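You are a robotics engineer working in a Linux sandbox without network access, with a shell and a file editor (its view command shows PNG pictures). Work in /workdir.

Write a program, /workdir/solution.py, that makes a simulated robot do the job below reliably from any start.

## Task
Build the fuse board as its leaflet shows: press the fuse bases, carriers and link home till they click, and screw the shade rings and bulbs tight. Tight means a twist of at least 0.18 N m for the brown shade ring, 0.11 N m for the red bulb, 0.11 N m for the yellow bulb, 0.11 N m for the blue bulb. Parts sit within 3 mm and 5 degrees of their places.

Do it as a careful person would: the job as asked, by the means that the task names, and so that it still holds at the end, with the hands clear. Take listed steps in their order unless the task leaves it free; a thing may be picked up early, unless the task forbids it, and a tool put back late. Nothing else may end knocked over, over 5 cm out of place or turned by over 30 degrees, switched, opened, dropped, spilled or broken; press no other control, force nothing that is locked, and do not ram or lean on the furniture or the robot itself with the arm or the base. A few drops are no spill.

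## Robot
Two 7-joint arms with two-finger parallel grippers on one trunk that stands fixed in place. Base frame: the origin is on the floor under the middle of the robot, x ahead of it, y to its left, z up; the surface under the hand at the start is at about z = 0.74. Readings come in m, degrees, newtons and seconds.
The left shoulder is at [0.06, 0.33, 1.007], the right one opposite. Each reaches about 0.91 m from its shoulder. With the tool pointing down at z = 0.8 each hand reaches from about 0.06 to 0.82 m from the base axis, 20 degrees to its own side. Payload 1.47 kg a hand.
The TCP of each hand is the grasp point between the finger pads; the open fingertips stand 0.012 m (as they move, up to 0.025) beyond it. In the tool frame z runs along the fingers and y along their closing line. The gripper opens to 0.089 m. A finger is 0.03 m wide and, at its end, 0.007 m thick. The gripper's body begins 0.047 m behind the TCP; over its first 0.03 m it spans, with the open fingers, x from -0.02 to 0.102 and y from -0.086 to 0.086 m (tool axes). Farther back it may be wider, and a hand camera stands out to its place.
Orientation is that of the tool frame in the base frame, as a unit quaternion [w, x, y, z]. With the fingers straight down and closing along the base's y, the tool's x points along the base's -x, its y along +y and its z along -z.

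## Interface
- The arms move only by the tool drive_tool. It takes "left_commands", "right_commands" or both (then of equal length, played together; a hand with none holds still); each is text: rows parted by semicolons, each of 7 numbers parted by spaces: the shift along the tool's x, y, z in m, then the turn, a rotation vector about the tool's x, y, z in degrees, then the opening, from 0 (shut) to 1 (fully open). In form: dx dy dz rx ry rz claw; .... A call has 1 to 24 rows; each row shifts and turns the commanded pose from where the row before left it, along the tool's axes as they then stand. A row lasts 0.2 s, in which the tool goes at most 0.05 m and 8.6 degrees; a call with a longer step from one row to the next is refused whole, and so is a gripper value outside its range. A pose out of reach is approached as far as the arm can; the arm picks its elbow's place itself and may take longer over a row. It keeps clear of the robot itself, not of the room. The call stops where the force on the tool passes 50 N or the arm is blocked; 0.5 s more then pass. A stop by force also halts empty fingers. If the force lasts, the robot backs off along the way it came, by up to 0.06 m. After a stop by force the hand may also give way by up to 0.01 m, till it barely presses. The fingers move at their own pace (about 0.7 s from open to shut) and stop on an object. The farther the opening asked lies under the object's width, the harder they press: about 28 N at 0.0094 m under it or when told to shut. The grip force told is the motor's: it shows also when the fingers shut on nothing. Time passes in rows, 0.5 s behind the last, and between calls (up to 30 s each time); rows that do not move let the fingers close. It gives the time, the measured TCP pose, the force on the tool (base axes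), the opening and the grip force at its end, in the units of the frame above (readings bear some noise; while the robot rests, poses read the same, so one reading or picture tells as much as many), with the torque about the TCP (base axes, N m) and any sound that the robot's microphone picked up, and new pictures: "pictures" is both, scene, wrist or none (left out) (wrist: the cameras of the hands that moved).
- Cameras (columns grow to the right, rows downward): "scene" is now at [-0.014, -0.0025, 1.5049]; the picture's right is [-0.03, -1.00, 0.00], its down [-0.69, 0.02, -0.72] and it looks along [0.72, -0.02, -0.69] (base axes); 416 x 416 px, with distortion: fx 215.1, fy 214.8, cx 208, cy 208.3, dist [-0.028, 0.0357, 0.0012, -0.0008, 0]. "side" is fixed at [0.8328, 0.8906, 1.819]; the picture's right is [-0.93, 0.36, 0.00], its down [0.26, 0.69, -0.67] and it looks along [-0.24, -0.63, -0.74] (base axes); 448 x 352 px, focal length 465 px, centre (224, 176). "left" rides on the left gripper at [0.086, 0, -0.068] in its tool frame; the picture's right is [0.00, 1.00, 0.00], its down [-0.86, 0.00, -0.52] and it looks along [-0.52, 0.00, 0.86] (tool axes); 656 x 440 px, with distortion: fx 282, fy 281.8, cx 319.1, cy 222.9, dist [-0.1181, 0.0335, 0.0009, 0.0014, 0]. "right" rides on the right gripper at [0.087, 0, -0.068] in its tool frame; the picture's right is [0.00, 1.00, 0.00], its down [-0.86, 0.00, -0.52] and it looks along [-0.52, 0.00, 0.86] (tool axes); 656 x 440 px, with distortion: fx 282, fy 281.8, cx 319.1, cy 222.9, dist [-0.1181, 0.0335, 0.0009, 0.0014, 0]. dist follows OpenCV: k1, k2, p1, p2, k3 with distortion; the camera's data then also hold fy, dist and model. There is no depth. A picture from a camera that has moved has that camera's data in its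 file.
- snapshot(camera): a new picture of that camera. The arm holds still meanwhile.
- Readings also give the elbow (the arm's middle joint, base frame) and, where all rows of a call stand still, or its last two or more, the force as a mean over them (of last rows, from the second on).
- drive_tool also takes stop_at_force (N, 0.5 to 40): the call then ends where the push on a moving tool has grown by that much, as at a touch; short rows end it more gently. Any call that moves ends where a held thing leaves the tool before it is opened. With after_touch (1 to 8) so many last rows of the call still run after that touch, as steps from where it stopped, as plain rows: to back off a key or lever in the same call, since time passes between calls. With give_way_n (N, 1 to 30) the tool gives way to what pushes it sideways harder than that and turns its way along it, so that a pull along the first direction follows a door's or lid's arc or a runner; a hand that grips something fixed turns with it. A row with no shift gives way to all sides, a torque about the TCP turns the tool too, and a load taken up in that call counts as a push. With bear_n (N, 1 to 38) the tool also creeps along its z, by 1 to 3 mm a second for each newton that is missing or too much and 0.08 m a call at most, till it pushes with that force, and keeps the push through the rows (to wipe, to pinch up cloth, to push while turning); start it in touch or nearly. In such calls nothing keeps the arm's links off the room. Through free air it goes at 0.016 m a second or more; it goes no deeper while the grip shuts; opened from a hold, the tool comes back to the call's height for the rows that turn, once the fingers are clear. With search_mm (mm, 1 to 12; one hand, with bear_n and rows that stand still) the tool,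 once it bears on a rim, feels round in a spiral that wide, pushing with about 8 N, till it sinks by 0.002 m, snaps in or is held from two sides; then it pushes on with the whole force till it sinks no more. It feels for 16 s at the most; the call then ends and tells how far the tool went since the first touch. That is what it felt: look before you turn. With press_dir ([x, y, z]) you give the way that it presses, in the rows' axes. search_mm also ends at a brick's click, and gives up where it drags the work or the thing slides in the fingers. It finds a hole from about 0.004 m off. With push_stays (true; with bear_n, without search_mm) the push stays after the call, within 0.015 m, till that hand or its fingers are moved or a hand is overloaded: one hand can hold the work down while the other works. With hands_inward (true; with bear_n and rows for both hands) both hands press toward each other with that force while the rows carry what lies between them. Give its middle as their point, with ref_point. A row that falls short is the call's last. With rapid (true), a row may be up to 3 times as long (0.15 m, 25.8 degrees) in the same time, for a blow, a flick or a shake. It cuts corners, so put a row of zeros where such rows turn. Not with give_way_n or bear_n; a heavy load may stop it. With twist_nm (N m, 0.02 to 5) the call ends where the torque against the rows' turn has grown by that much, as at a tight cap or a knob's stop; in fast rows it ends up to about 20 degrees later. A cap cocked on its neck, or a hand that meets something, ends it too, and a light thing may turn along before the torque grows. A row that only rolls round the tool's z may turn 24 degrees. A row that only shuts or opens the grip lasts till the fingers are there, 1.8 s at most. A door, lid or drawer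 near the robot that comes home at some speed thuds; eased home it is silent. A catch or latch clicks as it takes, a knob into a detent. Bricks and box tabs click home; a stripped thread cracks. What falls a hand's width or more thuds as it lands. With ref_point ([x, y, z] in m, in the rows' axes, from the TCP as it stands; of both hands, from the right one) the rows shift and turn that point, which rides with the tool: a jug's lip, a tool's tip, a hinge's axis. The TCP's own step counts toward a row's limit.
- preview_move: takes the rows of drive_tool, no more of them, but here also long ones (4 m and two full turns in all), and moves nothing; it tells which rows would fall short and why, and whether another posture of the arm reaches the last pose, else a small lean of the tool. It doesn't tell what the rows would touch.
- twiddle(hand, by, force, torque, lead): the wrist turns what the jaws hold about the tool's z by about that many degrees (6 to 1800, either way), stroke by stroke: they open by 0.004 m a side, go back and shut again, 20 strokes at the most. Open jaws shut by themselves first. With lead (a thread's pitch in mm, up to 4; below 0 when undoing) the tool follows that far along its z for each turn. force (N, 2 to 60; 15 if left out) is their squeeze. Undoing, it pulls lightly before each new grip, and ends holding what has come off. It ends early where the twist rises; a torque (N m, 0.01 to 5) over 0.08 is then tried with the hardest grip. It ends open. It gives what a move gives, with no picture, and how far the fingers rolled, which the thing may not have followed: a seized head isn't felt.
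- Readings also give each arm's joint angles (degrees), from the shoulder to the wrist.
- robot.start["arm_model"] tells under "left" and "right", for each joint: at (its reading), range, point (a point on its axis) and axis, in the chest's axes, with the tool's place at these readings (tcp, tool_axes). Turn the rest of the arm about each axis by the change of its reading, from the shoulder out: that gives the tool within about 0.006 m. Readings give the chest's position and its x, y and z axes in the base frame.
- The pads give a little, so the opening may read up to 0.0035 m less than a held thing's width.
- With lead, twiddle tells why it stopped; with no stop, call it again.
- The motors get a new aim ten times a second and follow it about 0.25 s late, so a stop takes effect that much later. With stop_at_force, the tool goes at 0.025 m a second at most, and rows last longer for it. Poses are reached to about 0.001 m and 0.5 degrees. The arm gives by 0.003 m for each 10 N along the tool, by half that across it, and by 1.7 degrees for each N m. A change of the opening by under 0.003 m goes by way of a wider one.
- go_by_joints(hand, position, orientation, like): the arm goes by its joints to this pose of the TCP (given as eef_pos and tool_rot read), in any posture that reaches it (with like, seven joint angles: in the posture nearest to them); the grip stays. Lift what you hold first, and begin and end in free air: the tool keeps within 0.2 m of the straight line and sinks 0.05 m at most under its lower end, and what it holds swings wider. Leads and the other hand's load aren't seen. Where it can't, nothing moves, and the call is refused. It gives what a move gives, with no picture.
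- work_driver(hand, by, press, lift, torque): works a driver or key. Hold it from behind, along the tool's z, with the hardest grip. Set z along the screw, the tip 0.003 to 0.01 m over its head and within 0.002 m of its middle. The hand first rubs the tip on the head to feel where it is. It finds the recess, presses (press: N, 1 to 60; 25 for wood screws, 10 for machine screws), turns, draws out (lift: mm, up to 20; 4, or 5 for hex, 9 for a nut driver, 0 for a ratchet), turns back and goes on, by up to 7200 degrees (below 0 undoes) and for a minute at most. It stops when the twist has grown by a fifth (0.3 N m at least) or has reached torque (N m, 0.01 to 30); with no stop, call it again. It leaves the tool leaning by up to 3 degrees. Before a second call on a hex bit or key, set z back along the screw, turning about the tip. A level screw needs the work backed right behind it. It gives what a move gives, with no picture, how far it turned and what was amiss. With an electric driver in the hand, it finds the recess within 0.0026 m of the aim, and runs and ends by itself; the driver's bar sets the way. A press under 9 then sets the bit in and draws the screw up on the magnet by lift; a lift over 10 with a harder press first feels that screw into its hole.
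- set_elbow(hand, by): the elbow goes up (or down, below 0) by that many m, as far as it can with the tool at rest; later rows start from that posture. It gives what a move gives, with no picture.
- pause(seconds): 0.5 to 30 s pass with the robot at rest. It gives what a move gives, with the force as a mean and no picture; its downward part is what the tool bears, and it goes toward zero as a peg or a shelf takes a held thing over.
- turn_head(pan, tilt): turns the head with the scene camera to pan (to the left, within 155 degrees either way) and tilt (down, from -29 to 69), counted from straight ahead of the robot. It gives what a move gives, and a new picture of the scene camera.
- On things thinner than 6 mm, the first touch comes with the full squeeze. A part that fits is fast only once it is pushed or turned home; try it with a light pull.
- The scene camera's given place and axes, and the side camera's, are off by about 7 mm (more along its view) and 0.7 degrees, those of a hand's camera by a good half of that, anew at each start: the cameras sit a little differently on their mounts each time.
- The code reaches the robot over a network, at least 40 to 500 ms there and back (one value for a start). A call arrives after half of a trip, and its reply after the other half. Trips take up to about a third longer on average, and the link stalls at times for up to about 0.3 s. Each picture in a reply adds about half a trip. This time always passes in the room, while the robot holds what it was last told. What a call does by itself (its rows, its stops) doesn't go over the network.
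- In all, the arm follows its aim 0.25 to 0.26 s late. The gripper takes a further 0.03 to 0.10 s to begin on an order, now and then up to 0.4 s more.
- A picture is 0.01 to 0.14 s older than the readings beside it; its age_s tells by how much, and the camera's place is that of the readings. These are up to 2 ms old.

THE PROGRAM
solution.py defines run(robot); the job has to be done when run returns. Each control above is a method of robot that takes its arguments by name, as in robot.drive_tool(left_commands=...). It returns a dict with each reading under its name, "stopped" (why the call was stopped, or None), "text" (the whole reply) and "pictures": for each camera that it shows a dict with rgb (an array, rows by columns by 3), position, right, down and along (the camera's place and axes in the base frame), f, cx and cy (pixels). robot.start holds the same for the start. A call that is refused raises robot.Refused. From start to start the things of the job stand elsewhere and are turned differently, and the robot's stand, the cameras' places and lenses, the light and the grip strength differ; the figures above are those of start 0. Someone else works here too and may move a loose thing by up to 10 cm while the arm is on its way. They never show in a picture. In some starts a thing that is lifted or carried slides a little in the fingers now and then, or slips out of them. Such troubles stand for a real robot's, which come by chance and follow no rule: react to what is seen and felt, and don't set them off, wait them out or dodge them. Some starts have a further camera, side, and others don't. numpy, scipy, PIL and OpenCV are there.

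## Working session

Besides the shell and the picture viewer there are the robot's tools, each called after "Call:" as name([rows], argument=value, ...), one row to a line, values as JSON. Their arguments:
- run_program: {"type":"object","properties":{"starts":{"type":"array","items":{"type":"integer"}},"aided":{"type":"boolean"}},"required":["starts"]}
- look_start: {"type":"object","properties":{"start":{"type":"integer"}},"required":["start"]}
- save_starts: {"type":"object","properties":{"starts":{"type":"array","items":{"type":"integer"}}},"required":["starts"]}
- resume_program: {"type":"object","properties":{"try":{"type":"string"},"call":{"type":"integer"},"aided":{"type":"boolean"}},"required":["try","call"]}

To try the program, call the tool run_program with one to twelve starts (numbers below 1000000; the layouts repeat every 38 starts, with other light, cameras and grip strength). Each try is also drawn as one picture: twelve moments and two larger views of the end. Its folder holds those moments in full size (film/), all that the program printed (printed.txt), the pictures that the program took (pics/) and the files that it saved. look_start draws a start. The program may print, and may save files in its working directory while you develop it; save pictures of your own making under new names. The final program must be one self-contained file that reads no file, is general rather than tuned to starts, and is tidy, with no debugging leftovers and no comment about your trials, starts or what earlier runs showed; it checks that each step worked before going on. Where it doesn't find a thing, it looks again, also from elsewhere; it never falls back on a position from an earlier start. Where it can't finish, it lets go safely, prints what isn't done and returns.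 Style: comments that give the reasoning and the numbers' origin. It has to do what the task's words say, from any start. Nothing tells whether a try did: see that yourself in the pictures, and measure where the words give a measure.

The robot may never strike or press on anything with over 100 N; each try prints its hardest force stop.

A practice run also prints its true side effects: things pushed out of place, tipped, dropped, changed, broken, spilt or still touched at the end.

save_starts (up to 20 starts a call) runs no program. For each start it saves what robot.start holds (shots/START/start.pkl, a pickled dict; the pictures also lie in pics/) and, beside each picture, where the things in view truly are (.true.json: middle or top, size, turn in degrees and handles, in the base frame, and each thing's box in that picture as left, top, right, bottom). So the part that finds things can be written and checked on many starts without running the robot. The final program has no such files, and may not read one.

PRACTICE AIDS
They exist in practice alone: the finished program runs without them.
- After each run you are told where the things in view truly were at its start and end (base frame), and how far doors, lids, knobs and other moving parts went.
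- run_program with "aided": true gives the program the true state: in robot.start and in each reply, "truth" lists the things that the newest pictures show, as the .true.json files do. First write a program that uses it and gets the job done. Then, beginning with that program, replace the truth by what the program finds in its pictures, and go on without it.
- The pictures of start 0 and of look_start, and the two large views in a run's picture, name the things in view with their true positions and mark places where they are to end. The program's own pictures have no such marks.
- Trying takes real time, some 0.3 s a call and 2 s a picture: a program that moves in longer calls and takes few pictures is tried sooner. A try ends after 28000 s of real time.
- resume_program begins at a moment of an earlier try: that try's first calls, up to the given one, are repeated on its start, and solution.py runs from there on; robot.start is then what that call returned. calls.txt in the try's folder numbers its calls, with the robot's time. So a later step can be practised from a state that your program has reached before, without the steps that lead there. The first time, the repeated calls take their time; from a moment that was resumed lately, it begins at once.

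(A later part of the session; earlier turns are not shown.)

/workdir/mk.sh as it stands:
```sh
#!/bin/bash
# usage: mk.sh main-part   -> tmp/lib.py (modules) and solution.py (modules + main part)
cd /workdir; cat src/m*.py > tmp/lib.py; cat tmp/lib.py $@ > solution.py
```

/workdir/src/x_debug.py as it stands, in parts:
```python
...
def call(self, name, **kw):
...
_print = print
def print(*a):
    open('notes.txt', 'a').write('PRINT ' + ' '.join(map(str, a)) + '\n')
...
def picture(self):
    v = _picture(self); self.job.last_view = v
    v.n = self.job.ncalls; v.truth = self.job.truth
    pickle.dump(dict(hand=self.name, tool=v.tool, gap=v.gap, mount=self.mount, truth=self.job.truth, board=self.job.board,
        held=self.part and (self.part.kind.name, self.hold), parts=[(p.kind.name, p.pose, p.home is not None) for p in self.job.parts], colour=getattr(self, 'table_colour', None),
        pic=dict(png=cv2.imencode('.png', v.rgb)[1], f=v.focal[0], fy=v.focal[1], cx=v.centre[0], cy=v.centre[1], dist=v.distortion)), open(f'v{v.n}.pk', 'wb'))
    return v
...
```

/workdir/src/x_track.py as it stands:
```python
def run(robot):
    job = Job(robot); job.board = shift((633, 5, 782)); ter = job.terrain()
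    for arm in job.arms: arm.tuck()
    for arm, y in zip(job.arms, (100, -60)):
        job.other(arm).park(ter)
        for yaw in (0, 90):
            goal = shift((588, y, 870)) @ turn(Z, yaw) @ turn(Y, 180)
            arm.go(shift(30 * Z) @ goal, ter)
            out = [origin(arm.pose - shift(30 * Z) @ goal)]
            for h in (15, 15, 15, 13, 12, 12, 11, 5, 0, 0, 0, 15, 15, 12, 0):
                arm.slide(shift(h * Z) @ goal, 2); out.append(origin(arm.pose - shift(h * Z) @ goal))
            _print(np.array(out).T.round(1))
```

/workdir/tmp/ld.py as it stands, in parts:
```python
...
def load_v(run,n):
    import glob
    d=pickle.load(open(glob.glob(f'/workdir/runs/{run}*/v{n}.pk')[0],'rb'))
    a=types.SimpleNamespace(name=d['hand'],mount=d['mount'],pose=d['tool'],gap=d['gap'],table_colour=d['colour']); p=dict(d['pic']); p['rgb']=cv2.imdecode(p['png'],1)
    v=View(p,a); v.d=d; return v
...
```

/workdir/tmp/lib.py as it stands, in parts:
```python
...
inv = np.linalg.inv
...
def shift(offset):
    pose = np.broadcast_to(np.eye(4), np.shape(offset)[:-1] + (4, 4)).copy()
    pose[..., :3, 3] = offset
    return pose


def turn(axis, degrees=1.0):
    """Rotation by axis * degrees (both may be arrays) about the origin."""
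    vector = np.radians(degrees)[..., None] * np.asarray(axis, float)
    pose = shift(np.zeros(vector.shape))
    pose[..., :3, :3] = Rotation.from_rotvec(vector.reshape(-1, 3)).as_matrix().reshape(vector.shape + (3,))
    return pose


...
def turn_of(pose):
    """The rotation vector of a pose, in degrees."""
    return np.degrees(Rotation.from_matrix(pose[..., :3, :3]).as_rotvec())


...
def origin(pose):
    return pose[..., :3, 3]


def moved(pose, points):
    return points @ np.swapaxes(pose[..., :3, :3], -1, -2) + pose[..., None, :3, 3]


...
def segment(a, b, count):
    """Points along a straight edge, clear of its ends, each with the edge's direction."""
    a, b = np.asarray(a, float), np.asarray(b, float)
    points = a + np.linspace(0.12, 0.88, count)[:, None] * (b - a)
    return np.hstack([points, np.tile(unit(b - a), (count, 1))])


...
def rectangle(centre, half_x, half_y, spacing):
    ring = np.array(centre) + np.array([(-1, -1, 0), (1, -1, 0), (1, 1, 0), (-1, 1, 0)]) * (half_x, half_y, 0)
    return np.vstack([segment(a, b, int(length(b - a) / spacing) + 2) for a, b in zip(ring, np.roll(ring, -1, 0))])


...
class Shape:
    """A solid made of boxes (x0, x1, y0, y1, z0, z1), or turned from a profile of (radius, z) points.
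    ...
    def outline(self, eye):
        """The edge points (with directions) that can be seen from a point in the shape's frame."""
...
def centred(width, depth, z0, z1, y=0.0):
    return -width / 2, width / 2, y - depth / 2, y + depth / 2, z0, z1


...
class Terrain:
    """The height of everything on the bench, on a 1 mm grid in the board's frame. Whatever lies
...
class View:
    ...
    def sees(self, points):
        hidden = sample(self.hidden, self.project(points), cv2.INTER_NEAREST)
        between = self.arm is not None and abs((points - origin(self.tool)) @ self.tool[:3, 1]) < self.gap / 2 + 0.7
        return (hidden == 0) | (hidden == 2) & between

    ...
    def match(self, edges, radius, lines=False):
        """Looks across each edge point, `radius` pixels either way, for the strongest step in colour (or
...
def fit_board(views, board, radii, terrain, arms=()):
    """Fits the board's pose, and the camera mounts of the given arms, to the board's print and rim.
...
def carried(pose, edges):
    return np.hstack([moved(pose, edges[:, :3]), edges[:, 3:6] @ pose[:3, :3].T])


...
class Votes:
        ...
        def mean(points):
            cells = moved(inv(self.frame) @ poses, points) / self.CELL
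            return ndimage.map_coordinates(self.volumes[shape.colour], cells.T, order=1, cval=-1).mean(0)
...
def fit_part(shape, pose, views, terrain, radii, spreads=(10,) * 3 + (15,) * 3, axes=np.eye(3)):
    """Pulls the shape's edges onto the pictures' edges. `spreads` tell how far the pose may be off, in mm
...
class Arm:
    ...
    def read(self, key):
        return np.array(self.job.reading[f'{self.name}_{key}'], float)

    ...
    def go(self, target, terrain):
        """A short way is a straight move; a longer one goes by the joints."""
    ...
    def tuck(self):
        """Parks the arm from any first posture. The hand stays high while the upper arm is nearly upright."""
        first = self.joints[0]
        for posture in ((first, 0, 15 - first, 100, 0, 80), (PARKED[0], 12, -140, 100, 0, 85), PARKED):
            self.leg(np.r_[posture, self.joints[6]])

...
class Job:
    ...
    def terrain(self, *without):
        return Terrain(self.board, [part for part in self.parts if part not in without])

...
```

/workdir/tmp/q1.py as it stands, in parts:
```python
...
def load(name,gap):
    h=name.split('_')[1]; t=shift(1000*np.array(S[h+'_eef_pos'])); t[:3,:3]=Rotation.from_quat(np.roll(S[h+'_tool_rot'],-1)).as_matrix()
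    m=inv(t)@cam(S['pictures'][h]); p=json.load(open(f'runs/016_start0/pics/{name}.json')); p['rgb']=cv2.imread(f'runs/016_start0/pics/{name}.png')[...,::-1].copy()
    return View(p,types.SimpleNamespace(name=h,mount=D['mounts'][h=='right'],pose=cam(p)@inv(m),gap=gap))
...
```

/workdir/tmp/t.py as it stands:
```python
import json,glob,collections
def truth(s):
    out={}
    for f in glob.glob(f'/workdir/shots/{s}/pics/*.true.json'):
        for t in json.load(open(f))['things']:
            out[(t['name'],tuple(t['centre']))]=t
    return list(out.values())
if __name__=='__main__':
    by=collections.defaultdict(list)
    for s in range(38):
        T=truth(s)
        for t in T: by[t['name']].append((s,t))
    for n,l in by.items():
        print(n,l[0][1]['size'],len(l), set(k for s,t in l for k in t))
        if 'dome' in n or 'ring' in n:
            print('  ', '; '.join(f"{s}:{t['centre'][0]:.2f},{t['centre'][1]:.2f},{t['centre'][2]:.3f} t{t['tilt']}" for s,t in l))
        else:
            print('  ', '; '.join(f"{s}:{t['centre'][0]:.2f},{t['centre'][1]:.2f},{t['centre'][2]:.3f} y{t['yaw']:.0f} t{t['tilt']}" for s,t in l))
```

```bash
cd /workdir; sed -i 's/for yaw in (0, 90)/for yaw in (180, 90)/' src/x_track.py; ./mk.sh src/x_debug.py src/x_track.py
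cat > tmp/c2.py <<'E'
exec(open('tmp/lib.py').read()); exec(open('tmp/ld.py').read())
D=pickle.load(open('tmp/close.pk','rb')); far=Terrain(shift((0,0,0)))
V={(r,n):load_v(r,n) for r,n,*_ in D}
def cost(shapes,names):
    tot=[];n=0
    for r,k,name,pose,typ in D:
        if name not in names: continue
        if name=='neutral link':
            n+=1
            if n%3: continue
        v=V[r,k]; sh=shapes[name]
        if typ=='grip': p,_=fit_part(sh,pose,[v],far,(6,4,3,3),(.5,.1,.5,.1,1,.1),v.tool[:3,:3])
        else: p,_=fit_part(sh,pose,[v],far,(6,4,3,3),(3,3,.2,.3,.3,3))
        e=carried(p,sh.outline(moved(inv(p),origin(v.camera)[None])[0])); e=e[v.sees(e[:,:3])]; sl,off,st=v.match(e,3)
        tot.append(np.mean(np.minimum(st/20,1)*np.exp(-(off/0.8)**2)))
    return np.mean(tot)
def carrier(P,width,depth,plate,label):
    top=(12+P['hh']+plate)/2; top=(30+plate)/2
    boxes=[centred(width+P['dw'],depth+P['dw'],12-top,top-18),centred(P['ht'],0.65*depth+P['dl'],top-18,top+P['hh']-18)]
    blades=[centred(2,P['bw'],-top,12-top,y) for y in np.array([-0.3,0.3])*(depth+4)]
    return Shape(1,boxes+blades,roundings=(P['rp'],P['rh'],.2,.2),marks=[rectangle((0,0,top+P['lz']),P['lw'],P['ll'],3)]*label)
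def base(P,width,depth,height):
    top,pitch=height/2,0.3*depth
    marks=[segment((x,y-P['l'],top+z),(x,y+P['l'],top+z),4) for y in (-pitch,pitch) for x,z in ((-P['o'],P['z']),(P['o'],P['z']),(-P['i'],P['zi']),(P['i'],P['zi']))]
    return Shape(1,[centred(width+P['dw'],depth+P['dw'],-top,top)],marks=marks,roundings=(P['r'],))
def dome(P): return Shape(1,creases=(0,1,5,6),profile=[(P['ri'],-12),(P['r0'],-12),(P['r1'],-6),(P['r2'],0),(P['r3'],6),(P['r4'],12),(P['r5'],12),(19.3,9),(25,4)])
def ring(P): return Shape(1,creases=(0,1,4,5),profile=[(P['ri'],-P['h']),(P['r1'],-P['h1']),(P['r'],-5),(P['r'],5),(P['r1'],P['h1']),(P['ri'],P['h'])])
jobs={'c':(dict(hh=18,dw=0,ht=14,dl=0,bw=12,rp=1,rh=2,lz=.2,lw=3.8,ll=10),lambda P:{'neutral link':carrier(P,22,52,6,0),'large fuse carrier':carrier(P,38,82,8,1),'medium fuse carrier':carrier(P,31,66,8,1),'small fuse carrier':carrier(P,25,52,8,1)}),
'b':(dict(l=6.5,o=3.5,z=.8,i=1.6,zi=.3,dw=0,r=0),lambda P:{'large fuse base':base(P,40,86,30),'medium fuse base':base(P,33,70,26),'small fuse base':base(P,27,56,22)}),
'd':(dict(ri=25.3,r0=28.3,r1=28.5,r2=28.5,r3=27.9,r4=25.2,r5=19.3),lambda P:{'lamp dome':dome(P)}),
'r':(dict(ri=19.2,h=6.2,r1=24.5,h1=5.85,r=25),lambda P:{'shade ring':ring(P)})}
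for j in sys.argv[1]:
    P,mk=jobs[j]; S=mk(P); best=cost(S,S); print(j,best)
    for step in (.6,.3,.3):
        for k in P:
            for sg in (1,-1):
                ok=False
                while True:
                    Q=dict(P); Q[k]+=sg*step; S=mk(Q); c=cost(S,S)
                    if c>best+0.002: P,best,ok=Q,c,True
                    else: break
                if ok: break
    print(j,round(best,3),{k:round(v,2) for k,v in P.items()},flush=True)
E
(python3 tmp/c2.py c > tmp/o1.txt 2>&1 & python3 tmp/c2.py bdr > tmp/o2.txt 2>&1; wait); cat tmp/o1.txt tmp/o2.txt
```

```text
c 0.5892256307100807
c 0.678 {'hh': 16.8, 'dw': 0, 'ht': 13.4, 'dl': 0, 'bw': 12, 'rp': 1, 'rh': 5.0, 'lz': 0.5, 'lw': 3.8, 'll': 10}
b 0.720097270793241
b 0.788 {'l': 5.9, 'o': 3.8, 'z': 0.2, 'i': 1.6, 'zi': 0.0, 'dw': 0, 'r': 0.6}
d 0.5802558133067262
d 0.693 {'ri': 25.3, 'r0': 28.9, 'r1': 28.8, 'r2': 28.8, 'r3': 28.2, 'r4': 24.9, 'r5': 19.6}
r 0.5074653481963621
r 0.615 {'ri': 19.2, 'h': 6.5, 'r1': 23.3, 'h1': 6.75, 'r': 25.3}
```

Call:
run_program(starts=[0], aided=true)

```text
start 0: the program ran to its end; ended at 109 s after 71 calls; force stops 0; side effects: none; picture: runs/019_start0/film.png
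truly, at the start (base frame, m): cream lamp dome middle [0.548, -0.21, 0.764], turned 90.0 degrees; cream lamp dome middle [0.62, -0.446, 0.752], turned 136.0 degrees; cream lamp dome middle [0.466, -0.328, 0.758], turned -65.0 degrees; large fuse base middle [0.542, 0.322, 0.767], turned -87.0 degrees; large fuse carrier middle [0.657, 0.268, 0.768], turned 157.0 degrees; brown shade ring middle [0.407, -0.103, 0.746], turned -6.0 degrees; red bulb middle [0.792, -0.141, 0.789], turned 171.0 degrees; medium fuse base middle [0.464, 0.079, 0.76], turned -111.0 degrees; medium fuse carrier middle [0.681, 0.39, 0.766], turned 91.0 degrees; brown shade ring middle [0.719, -0.447, 0.746], turned -38.0 degrees; yellow bulb middle [0.573, -0.295, 0.789], turned 54.0 degrees; small fuse base middle [0.546, 0.38, 0.763], turned 87.0 degrees; small fuse carrier middle [0.777, 0.377, 0.764], turned -100.0 degrees; brown shade ring middle [0.617, -0.226, 0.758], turned -89.0 degrees; blue bulb middle [0.798, -0.241, 0.789], turned 164.0 degrees; black neutral link middle [0.593, 0.261, 0.763], turned 65.0 degrees
truly, at the end (base frame, m): cream lamp dome middle [0.548, -0.21, 0.764], turned 90.0 degrees; cream lamp dome middle [0.62, -0.446, 0.752], turned 136.0 degrees; cream lamp dome middle [0.466, -0.328, 0.758], turned -65.0 degrees; large fuse base middle [0.542, 0.322, 0.767], turned -87.0 degrees; large fuse carrier middle [0.657, 0.268, 0.768], turned 157.0 degrees; brown shade ring middle [0.407, -0.103, 0.746], turned -6.0 degrees; red bulb middle [0.792, -0.141, 0.789], turned 171.0 degrees; medium fuse base middle [0.464, 0.079, 0.76], turned -111.0 degrees; medium fuse carrier middle [0.681, 0.39, 0.766], turned 91.0 degrees; brown shade ring middle [0.719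, -0.447, 0.746], turned -38.0 degrees; yellow bulb middle [0.573, -0.295, 0.789], turned 54.0 degrees; small fuse base middle [0.546, 0.38, 0.763], turned 87.0 degrees; small fuse carrier middle [0.777, 0.377, 0.764], turned -100.0 degrees; brown shade ring middle [0.617, -0.226, 0.758], turned -89.0 degrees; blue bulb middle [0.798, -0.241, 0.789], turned 164.0 degrees; black neutral link middle [0.593, 0.261, 0.763], turned 65.0 degrees
[[ 0.1 -0.6  0.3  0.6 -0.2 -0.5  0.5  0.3 -0.2  0.  -0.2 -0.2 -0.4  0.   0.4 -0.3]
 [-0.2  0.   0.2  0.  -0.1 -0.1  0.1  0.1 -0.9  0.7 -0.1 -0.1  0.3 -0.1  0.3 -1. ]
 [ 0.1 -0.5 -0.4  0.5  0.4  0.  -0.3  0.3 -0.3 -0.4  0.8 -0.6 -0.4  0.  -0.1 -0.7]]
[[ 0.1  0.   0.1  0.1  0.  -0.1  0.  -0.2  0.2  0.3  0.4 -0.6 -0.4  0.2  0.1  0.5]
 [ 0.   0.2  0.2 -0.8  0.6  0.1  0.1 -0.1 -0.5  0.3  0.7 -1.  -0.2  0.7 -0.2 -0.9]
 [-0.5  0.3  0.6 -0.4  0.8 -0.5 -0.5  0.2 -0.4  0.2  0.1  0.3 -0.7  0.6 -0.2 -0.3]]
[[-0.2  0.3 -0.5  0.6 -0.6 -0.2 -0.2  0.   0.5  0.1  0.1  0.2  0.1 -0.1  0.  -0.1]
 [ 0.2  0.2  0.5 -0.8  0.2 -0.1 -0.2 -0.3  0.4  0.  -0.2  0.1  0.5 -0.6  0.8 -0.1]
 [ 0.2 -0.4  0.8 -0.5  0.5 -0.2  0.  -0.4 -0.2  0.5 -0.6  0.7 -0.2 -0.4  0.2  0.3]]
[[ 0.3  0.2 -0.1 -0.5  0.5 -0.1  0.1 -0.3  0.9 -0.7  0.3 -0.9 -0.2  0.6  0.  -0.4]
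 [-0.3 -0.2  0.4  0.1 -0.8  0.   0.3  0.   0.   0.6 -0.4 -0.3  0.3  0.2 -0.6  0. ]
 [ 0.3 -0.3  0.4 -0.1 -0.5  0.7 -0.4 -0.6  0.3  0.4 -0.1 -0.2  0.2  0.2  0.1 -0.4]]
```

```bash
cd /workdir; cat > src/x_track.py <<'E'
def run(robot):
    job = Job(robot); job.board = shift((633, 5, 782)); ter = job.terrain()
    for arm in job.arms: arm.tuck()
    arm = job.arms[0]
    goal = shift((570, 60, 850)) @ turn(Z, 180) @ turn(Y, 180)
    arm.go(goal, ter); out = []
    for i, text in enumerate(['0 0 0 0 0 0 1'] * 4 + ['0 0 -0.01 0 0 0 1;0 0 0.01 0 0 0 1'] * 4 + ['0 0.01 0 0 0 0 1;0 -0.01 0 0 0 0 1', '0 -0.01 0 0 0 0 1;0 0.01 0 0 0 0 1', '0.01 0 0 0 0 0 1;-0.01 0 0 0 0 0 1', '-0.01 0 0 0 0 0 1;0.01 0 0 0 0 0 1'] * 2):
        job.call('drive_tool', left_commands=text); p0 = arm.pose
        v = arm.picture(); out.append(v.n)
        _print(v.n, origin(p0 - goal), origin(arm.pose - goal), turn_of(arm.pose @ inv(goal)))
E
./mk.sh src/x_debug.py src/x_track.py
```

```text
(no output)
```

Call:
run_program(starts=[0], aided=true)

```text
start 0: the program ran to its end; ended at 63 s after 55 calls; force stops 0; side effects: none; picture: runs/020_start0/film.png
truly, at the start (base frame, m): cream lamp dome middle [0.548, -0.21, 0.764], turned 90.0 degrees; cream lamp dome middle [0.62, -0.446, 0.752], turned 136.0 degrees; cream lamp dome middle [0.466, -0.328, 0.758], turned -65.0 degrees; large fuse base middle [0.542, 0.322, 0.767], turned -87.0 degrees; large fuse carrier middle [0.657, 0.268, 0.768], turned 157.0 degrees; brown shade ring middle [0.407, -0.103, 0.746], turned -6.0 degrees; red bulb middle [0.792, -0.141, 0.789], turned 171.0 degrees; medium fuse base middle [0.464, 0.079, 0.76], turned -111.0 degrees; medium fuse carrier middle [0.681, 0.39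, 0.766], turned 91.0 degrees; brown shade ring middle [0.719, -0.447, 0.746], turned -38.0 degrees; yellow bulb middle [0.573, -0.295, 0.789], turned 54.0 degrees; small fuse base middle [0.546, 0.38, 0.763], turned 87.0 degrees; small fuse carrier middle [0.777, 0.377, 0.764], turned -100.0 degrees; brown shade ring middle [0.617, -0.226, 0.758], turned -89.0 degrees; blue bulb middle [0.798, -0.241, 0.789], turned 164.0 degrees; black neutral link middle [0.593, 0.261, 0.763], turned 65.0 degrees
truly, at the end (base frame, m): cream lamp dome middle [0.548, -0.21, 0.764], turned 90.0 degrees; cream lamp dome middle [0.62, -0.446, 0.752], turned 136.0 degrees; cream lamp dome middle [0.466, -0.328, 0.758], turned -65.0 degrees; large fuse base middle [0.542, 0.322, 0.767], turned -87.0 degrees; large fuse carrier middle [0.657, 0.268, 0.768], turned 157.0 degrees; brown shade ring middle [0.407, -0.103, 0.746], turned -6.0 degrees; red bulb middle [0.792, -0.141, 0.789], turned 171.0 degrees; medium fuse base middle [0.464, 0.079, 0.76], turned -111.0 degrees; medium fuse carrier middle [0.681, 0.39, 0.766], turned 91.0 degrees; brown shade ring middle [0.719, -0.447, 0.746], turned -38.0 degrees; yellow bulb middle [0.573, -0.295, 0.789], turned 54.0 degrees; small fuse base middle [0.546, 0.38, 0.763], turned 87.0 degrees; small fuse carrier middle [0.777, 0.377, 0.764], turned -100.0 degrees; brown shade ring middle [0.617, -0.226, 0.758], turned -89.0 degrees; blue bulb middle [0.798, -0.241, 0.789], turned 164.0 degrees; black neutral link middle [0.593, 0.261, 0.763], turned 65.0 degrees
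10 [0.  0.  0.2] [ 0.  -0.1  0.1] [-0.   -0.23  0.  ]
13 [ 0.  -0.1  0.1] [ 0.  -0.1  0.1] [-0.   -0.23  0.  ]
16 [ 0.  -0.1  0.1] [ 0.  -0.1  0.1] [-0.   -0.23  0.  ]
19 [ 0.  -0.1  0.1] [ 0.  -0.1  0.1] [-0.   -0.23  0.  ]
22 [ 0.3 -0.1  0.7] [-0.1 -0.1  0. ] [-0.   -0.23  0.  ]
25 [-0.5 -0.1  0.7] [-0.6 -0.1  0.8] [-0.   -0.23  0.  ]
28 [-0.4  0.1  0.8] [-0.2  0.6  0.6] [-0.   -0.23  0.  ]
31 [0.3 0.  1.1] [0.1 0.1 0.7] [-0.   -0.23  0.  ]
34 [ 0.  -0.8 -0.4] [ 0.  -0.7 -0.4] [-0.   -0.23  0.  ]
37 [-0.6  0.3  0. ] [-0.4 -0.2  0. ] [-0.   -0.23  0.  ]
40 [0.  0.9 0.3] [-0.3  0.5  0.3] [-0.   -0.23  0.  ]
43 [-0.5  0.1  0.4] [-0.4  0.5  0.6] [-0.   -0.23  0.  ]
46 [ 0.3 -1.1  0.2] [0.2 0.  0. ] [-0.   -0.23  0.  ]
49 [0.  0.1 0. ] [-0.2 -0.4  0. ] [-0.   -0.23  0.  ]
52 [-0.6 -0.4 -0.5] [-0.6 -0.5 -0.4] [-0.   -0.23  0.  ]
55 [-1.4 -0.4 -0.3] [-1.3  0.1 -0.4] [-0.   -0.23  0.  ]
```

```bash
cd /workdir; cat > tmp/q3.py <<'E'
exec(open('tmp/lib.py').read()); exec(open('tmp/ld.py').read())
import glob
ns=sorted(int(f.split('/v')[-1][:-3]) for f in glob.glob('runs/020_start0/v*.pk')); D=pickle.load(open('runs/016_start0/state80.pk','rb'))
goal=shift((570,60,850))@turn(Z,180)@turn(Y,180); ter=Terrain(D['board']); A=[];B=[]
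for n in ns:
    v=load_v('020',n); v.arm.mount=D['mounts'][0]
    a=fit_board([v],D['board'],(5,3,2,2),ter); v.tool=goal; b=fit_board([v],D['board'],(5,3,2,2),ter); A.append(np.r_[origin(a[0]),turn_of(a[0])[2]]); B.append(np.r_[origin(b[0]),turn_of(b[0])[2]])
print('with readings'); print((A-np.mean(A,0)).T[[0,1,3]]); print('with commanded'); print((B-np.mean(B,0)).T[[0,1,3]]); print(np.mean(A,0),np.mean(B,0))
E
python3 tmp/q3.py
```

```text
with readings
[[-0.16 -0.17 -0.13 -0.17  0.03 -0.19  0.19  0.13  0.2   0.07  0.13  0.13  0.05  0.07 -0.02 -0.15]
 [ 0.03  0.02  0.04  0.03 -0.02 -0.07 -0.07  0.08 -0.13 -0.04  0.06  0.13 -0.05  0.04 -0.02 -0.01]
 [ 0.01  0.01 -0.01  0.   -0.01 -0.02 -0.01  0.    0.    0.    0.01 -0.01  0.01 -0.    0.01  0.01]]
with commanded
[[-0.41 -0.43 -0.39 -0.42 -0.14  0.29  0.25 -0.08 -0.14  0.19  0.21  0.38 -0.42 -0.    0.25  0.87]
 [ 0.04  0.03  0.04  0.04  0.04  0.19 -0.59  0.16  0.49  0.09 -0.53 -0.39 -0.18  0.3   0.42 -0.16]
 [ 0.    0.   -0.02  0.   -0.01  0.01  0.01  0.03 -0.01  0.    0.   -0.01 -0.01 -0.02  0.01 -0.  ]]
[633.06   5.05 781.98  -0.05] [633.04   5.14 781.98  -0.05]
```

```bash
cd /workdir; grep -E 'seat' runs/017_start6/notes.txt | tail -8; sed -n '463,476p' runs/017_start6/replies.txt | cut -c1-330 | sed 's/| right joints allow[^|]*//'; grep -n -B1 -A3 -i refus runs/017_start0/calls.txt | head -12 | cut -c1-250; grep -v -E '^(  |Trace)|board|seat' runs/017_start3/notes.txt | sed 's/  */ /g' | tail -n +17 | head -16 | cut -c1-120;  grep -v -E '^(  |Trace)|board' runs/017_start5/notes.txt | sed 's/  */ /g' | tail -n 42 | head -39| cut -c1-120
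```

```text
168 seat 0.85 [-0.01 -0.01  0.43] 0.28
333 seat 0.56 [0.   0.02 1.44] 0.30
361 seat 0.69 [ 0.02 -0.04  0.42] 0.64
389 seat 0.78 [ 0.01 -0.07  1.07] 0.84
417 seat 0.67 [-0.    0.01  1.18] 0.06
443 seat 0.69 [-0.02  0.04  1.01] 0.35
476 seat 0.41 [-0.   -0.01  1.28] 0.19
504 seat 0.67 [-0.01 -0.05  0.39] 0.64
463 drive_tool {} time_s: 805.0 
464 drive_tool {} time_s: 806.1 
465 drive_tool {} time_s: 807.2 
466 drive_tool {} time_s: 808.3 
467 drive_tool {'stop_at_force': 4} time_s: 811.8 
468 drive_tool {'stop_at_force': 4} time_s: 814.3 | stopped in row 8 (right hand): the force on the tool changed by as much as was asked; the commanded pose now lies on the row's line, as far along as the tool got
469 drive_tool {'bear_n': 8, 'search_mm': 3, 'press_dir': [0.3433126729160771, -9.124986963523869e-05, 0.9392211668657586]} time_s: 832.3 | the right tool went since the first touch: [-0.0004, 0.0022, -0.0015]
470 drive_tool {} time_s: 834.1 
471 drive_tool {} time_s: 836.0 
472 go_by_joints {'hand': 'right'} time_s: 837.4
473 go_by_joints {'hand': 'right'} time_s: 839.7
474 go_by_joints {'hand': 'right'} time_s: 840.9
475 pause {'seconds': 0.5} time_s: 842.3
476 snapshot {'camera': 'right'} taken
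144 gap -0.50
150 grip 0.67 [-0.22 -0.05 -0.09] [-0.01 -0.27 0. ]
155 lowered [0.36 0.37 1.31] [-0.4 -0.3 0. ]
156 pressed [0.16 0.27 0.21] [-8.5 4.4 18.1] [-7.9 4.38 14.83] 1
161 move neutral link left 52.00 14.00 90.00 True 11.75
165 confirm 0.89 (0.58 0.37)
171 gap 0.10
177 grip 0.67 [-0.04 -0. -0.06] [-0. 0.25 0. ]
182 down [ 0.79 -0.35 0.24]
184 move neutral link right 12.60 50.19 0.00 False 2.40
PRINT TROUBLE the right arm refused a move
202 move neutral link right 31.20 30.55 20.00 False 2.56
PRINT TROUBLE no clear way for the right arm
217 move neutral link right 31.20 29.72 20.00 False 2.52
223 confirm 0.70 (0.53 0.18)
228 gap 2.90
PRINT REPLAN no clear way for the right arm
521 grip 0.78 [-1.62 0.01 0.19] [-0.01 0.82 0.01]
526 down [ 0.33 -0.08 -0.39]
528 move neutral link right 52.00 4.63 100.00 True 10.18
532 confirm 0.78 (1.54 0.02)
538 gap 0.00
PRINT REPLAN no clear way for the right arm
542 grip 0.75 [-1.79 0.01 -0.49] [-0.01 1.83 0. ]
547 down [0.16 0.22 0.59]
549 move lamp dome left 57.20 0.00 0.00 False 0.00
554 confirm 0.91 (0.45 0.03)
560 gap -0.40
566 grip 0.59 [-0.04 0.08 -0.33] [ 0. -0.19 0. ]
572 lowered [0.27 0.21 0.12] [-0.2 -0.2 0.2]
578 seat 0.63 [-0.02 0.05 -0.32] 1.03
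578 move lamp dome left 57.20 10.00 10.00 False 0.46
584 confirm 0.89 (0.68 0.12)
590 gap -0.60
596 grip 0.67 [0.82 0.04 0.19] [-0.01 0.25 0. ]
601 lowered [-0.62 0.29 16.68] [ 0.7 -0.6 -1. ]
602 searched [-0.92 -0.01 -1.12] 0
608 seat 0.62 [-0. 0.06 -0.06] 1.13
608 move lamp dome right 57.20 0.00 0.00 False 0.06
613 confirm 0.90 (0.35 0.05)
619 gap -0.20
624 grip 0.57 [ 0.06 0.06 -0.3 ] [ 0.02 0.31 -0. ]
630 lowered [-0.63 -0.39 5.38] [0.9 1. 0.5]
631 STOP drive_tool stopped in row 2 (right hand): it sank and bears again, or is held from two sides; the commanded pos
631 searched [-0.13 1.41 -0.32] 0
639 seat 0.57 [ 0.01 0.05 -0.37] 0.85
639 move shade ring right 50.00 20.00 20.00 False 3.69
645 confirm 0.72 (0.31 0.02)
651 gap -0.70
657 grip 0.72 [ 0.46 0.02 -0.08] [-0. -0.13 -0. ]
662 lowered [ 0.39 -0.16 0.92] [-2.3 -1.5 -2.2]
663 start 9 False 0.00 [ 1. 2.6 -1.8]
665 strokes left 21 0.00
692 twists 299.90 -0.02 [0.09 0.06 0.02 0.01 0.07 0.07 0.07 0.03 0.06 0.06 0.06 0.03]
PRINT )
```

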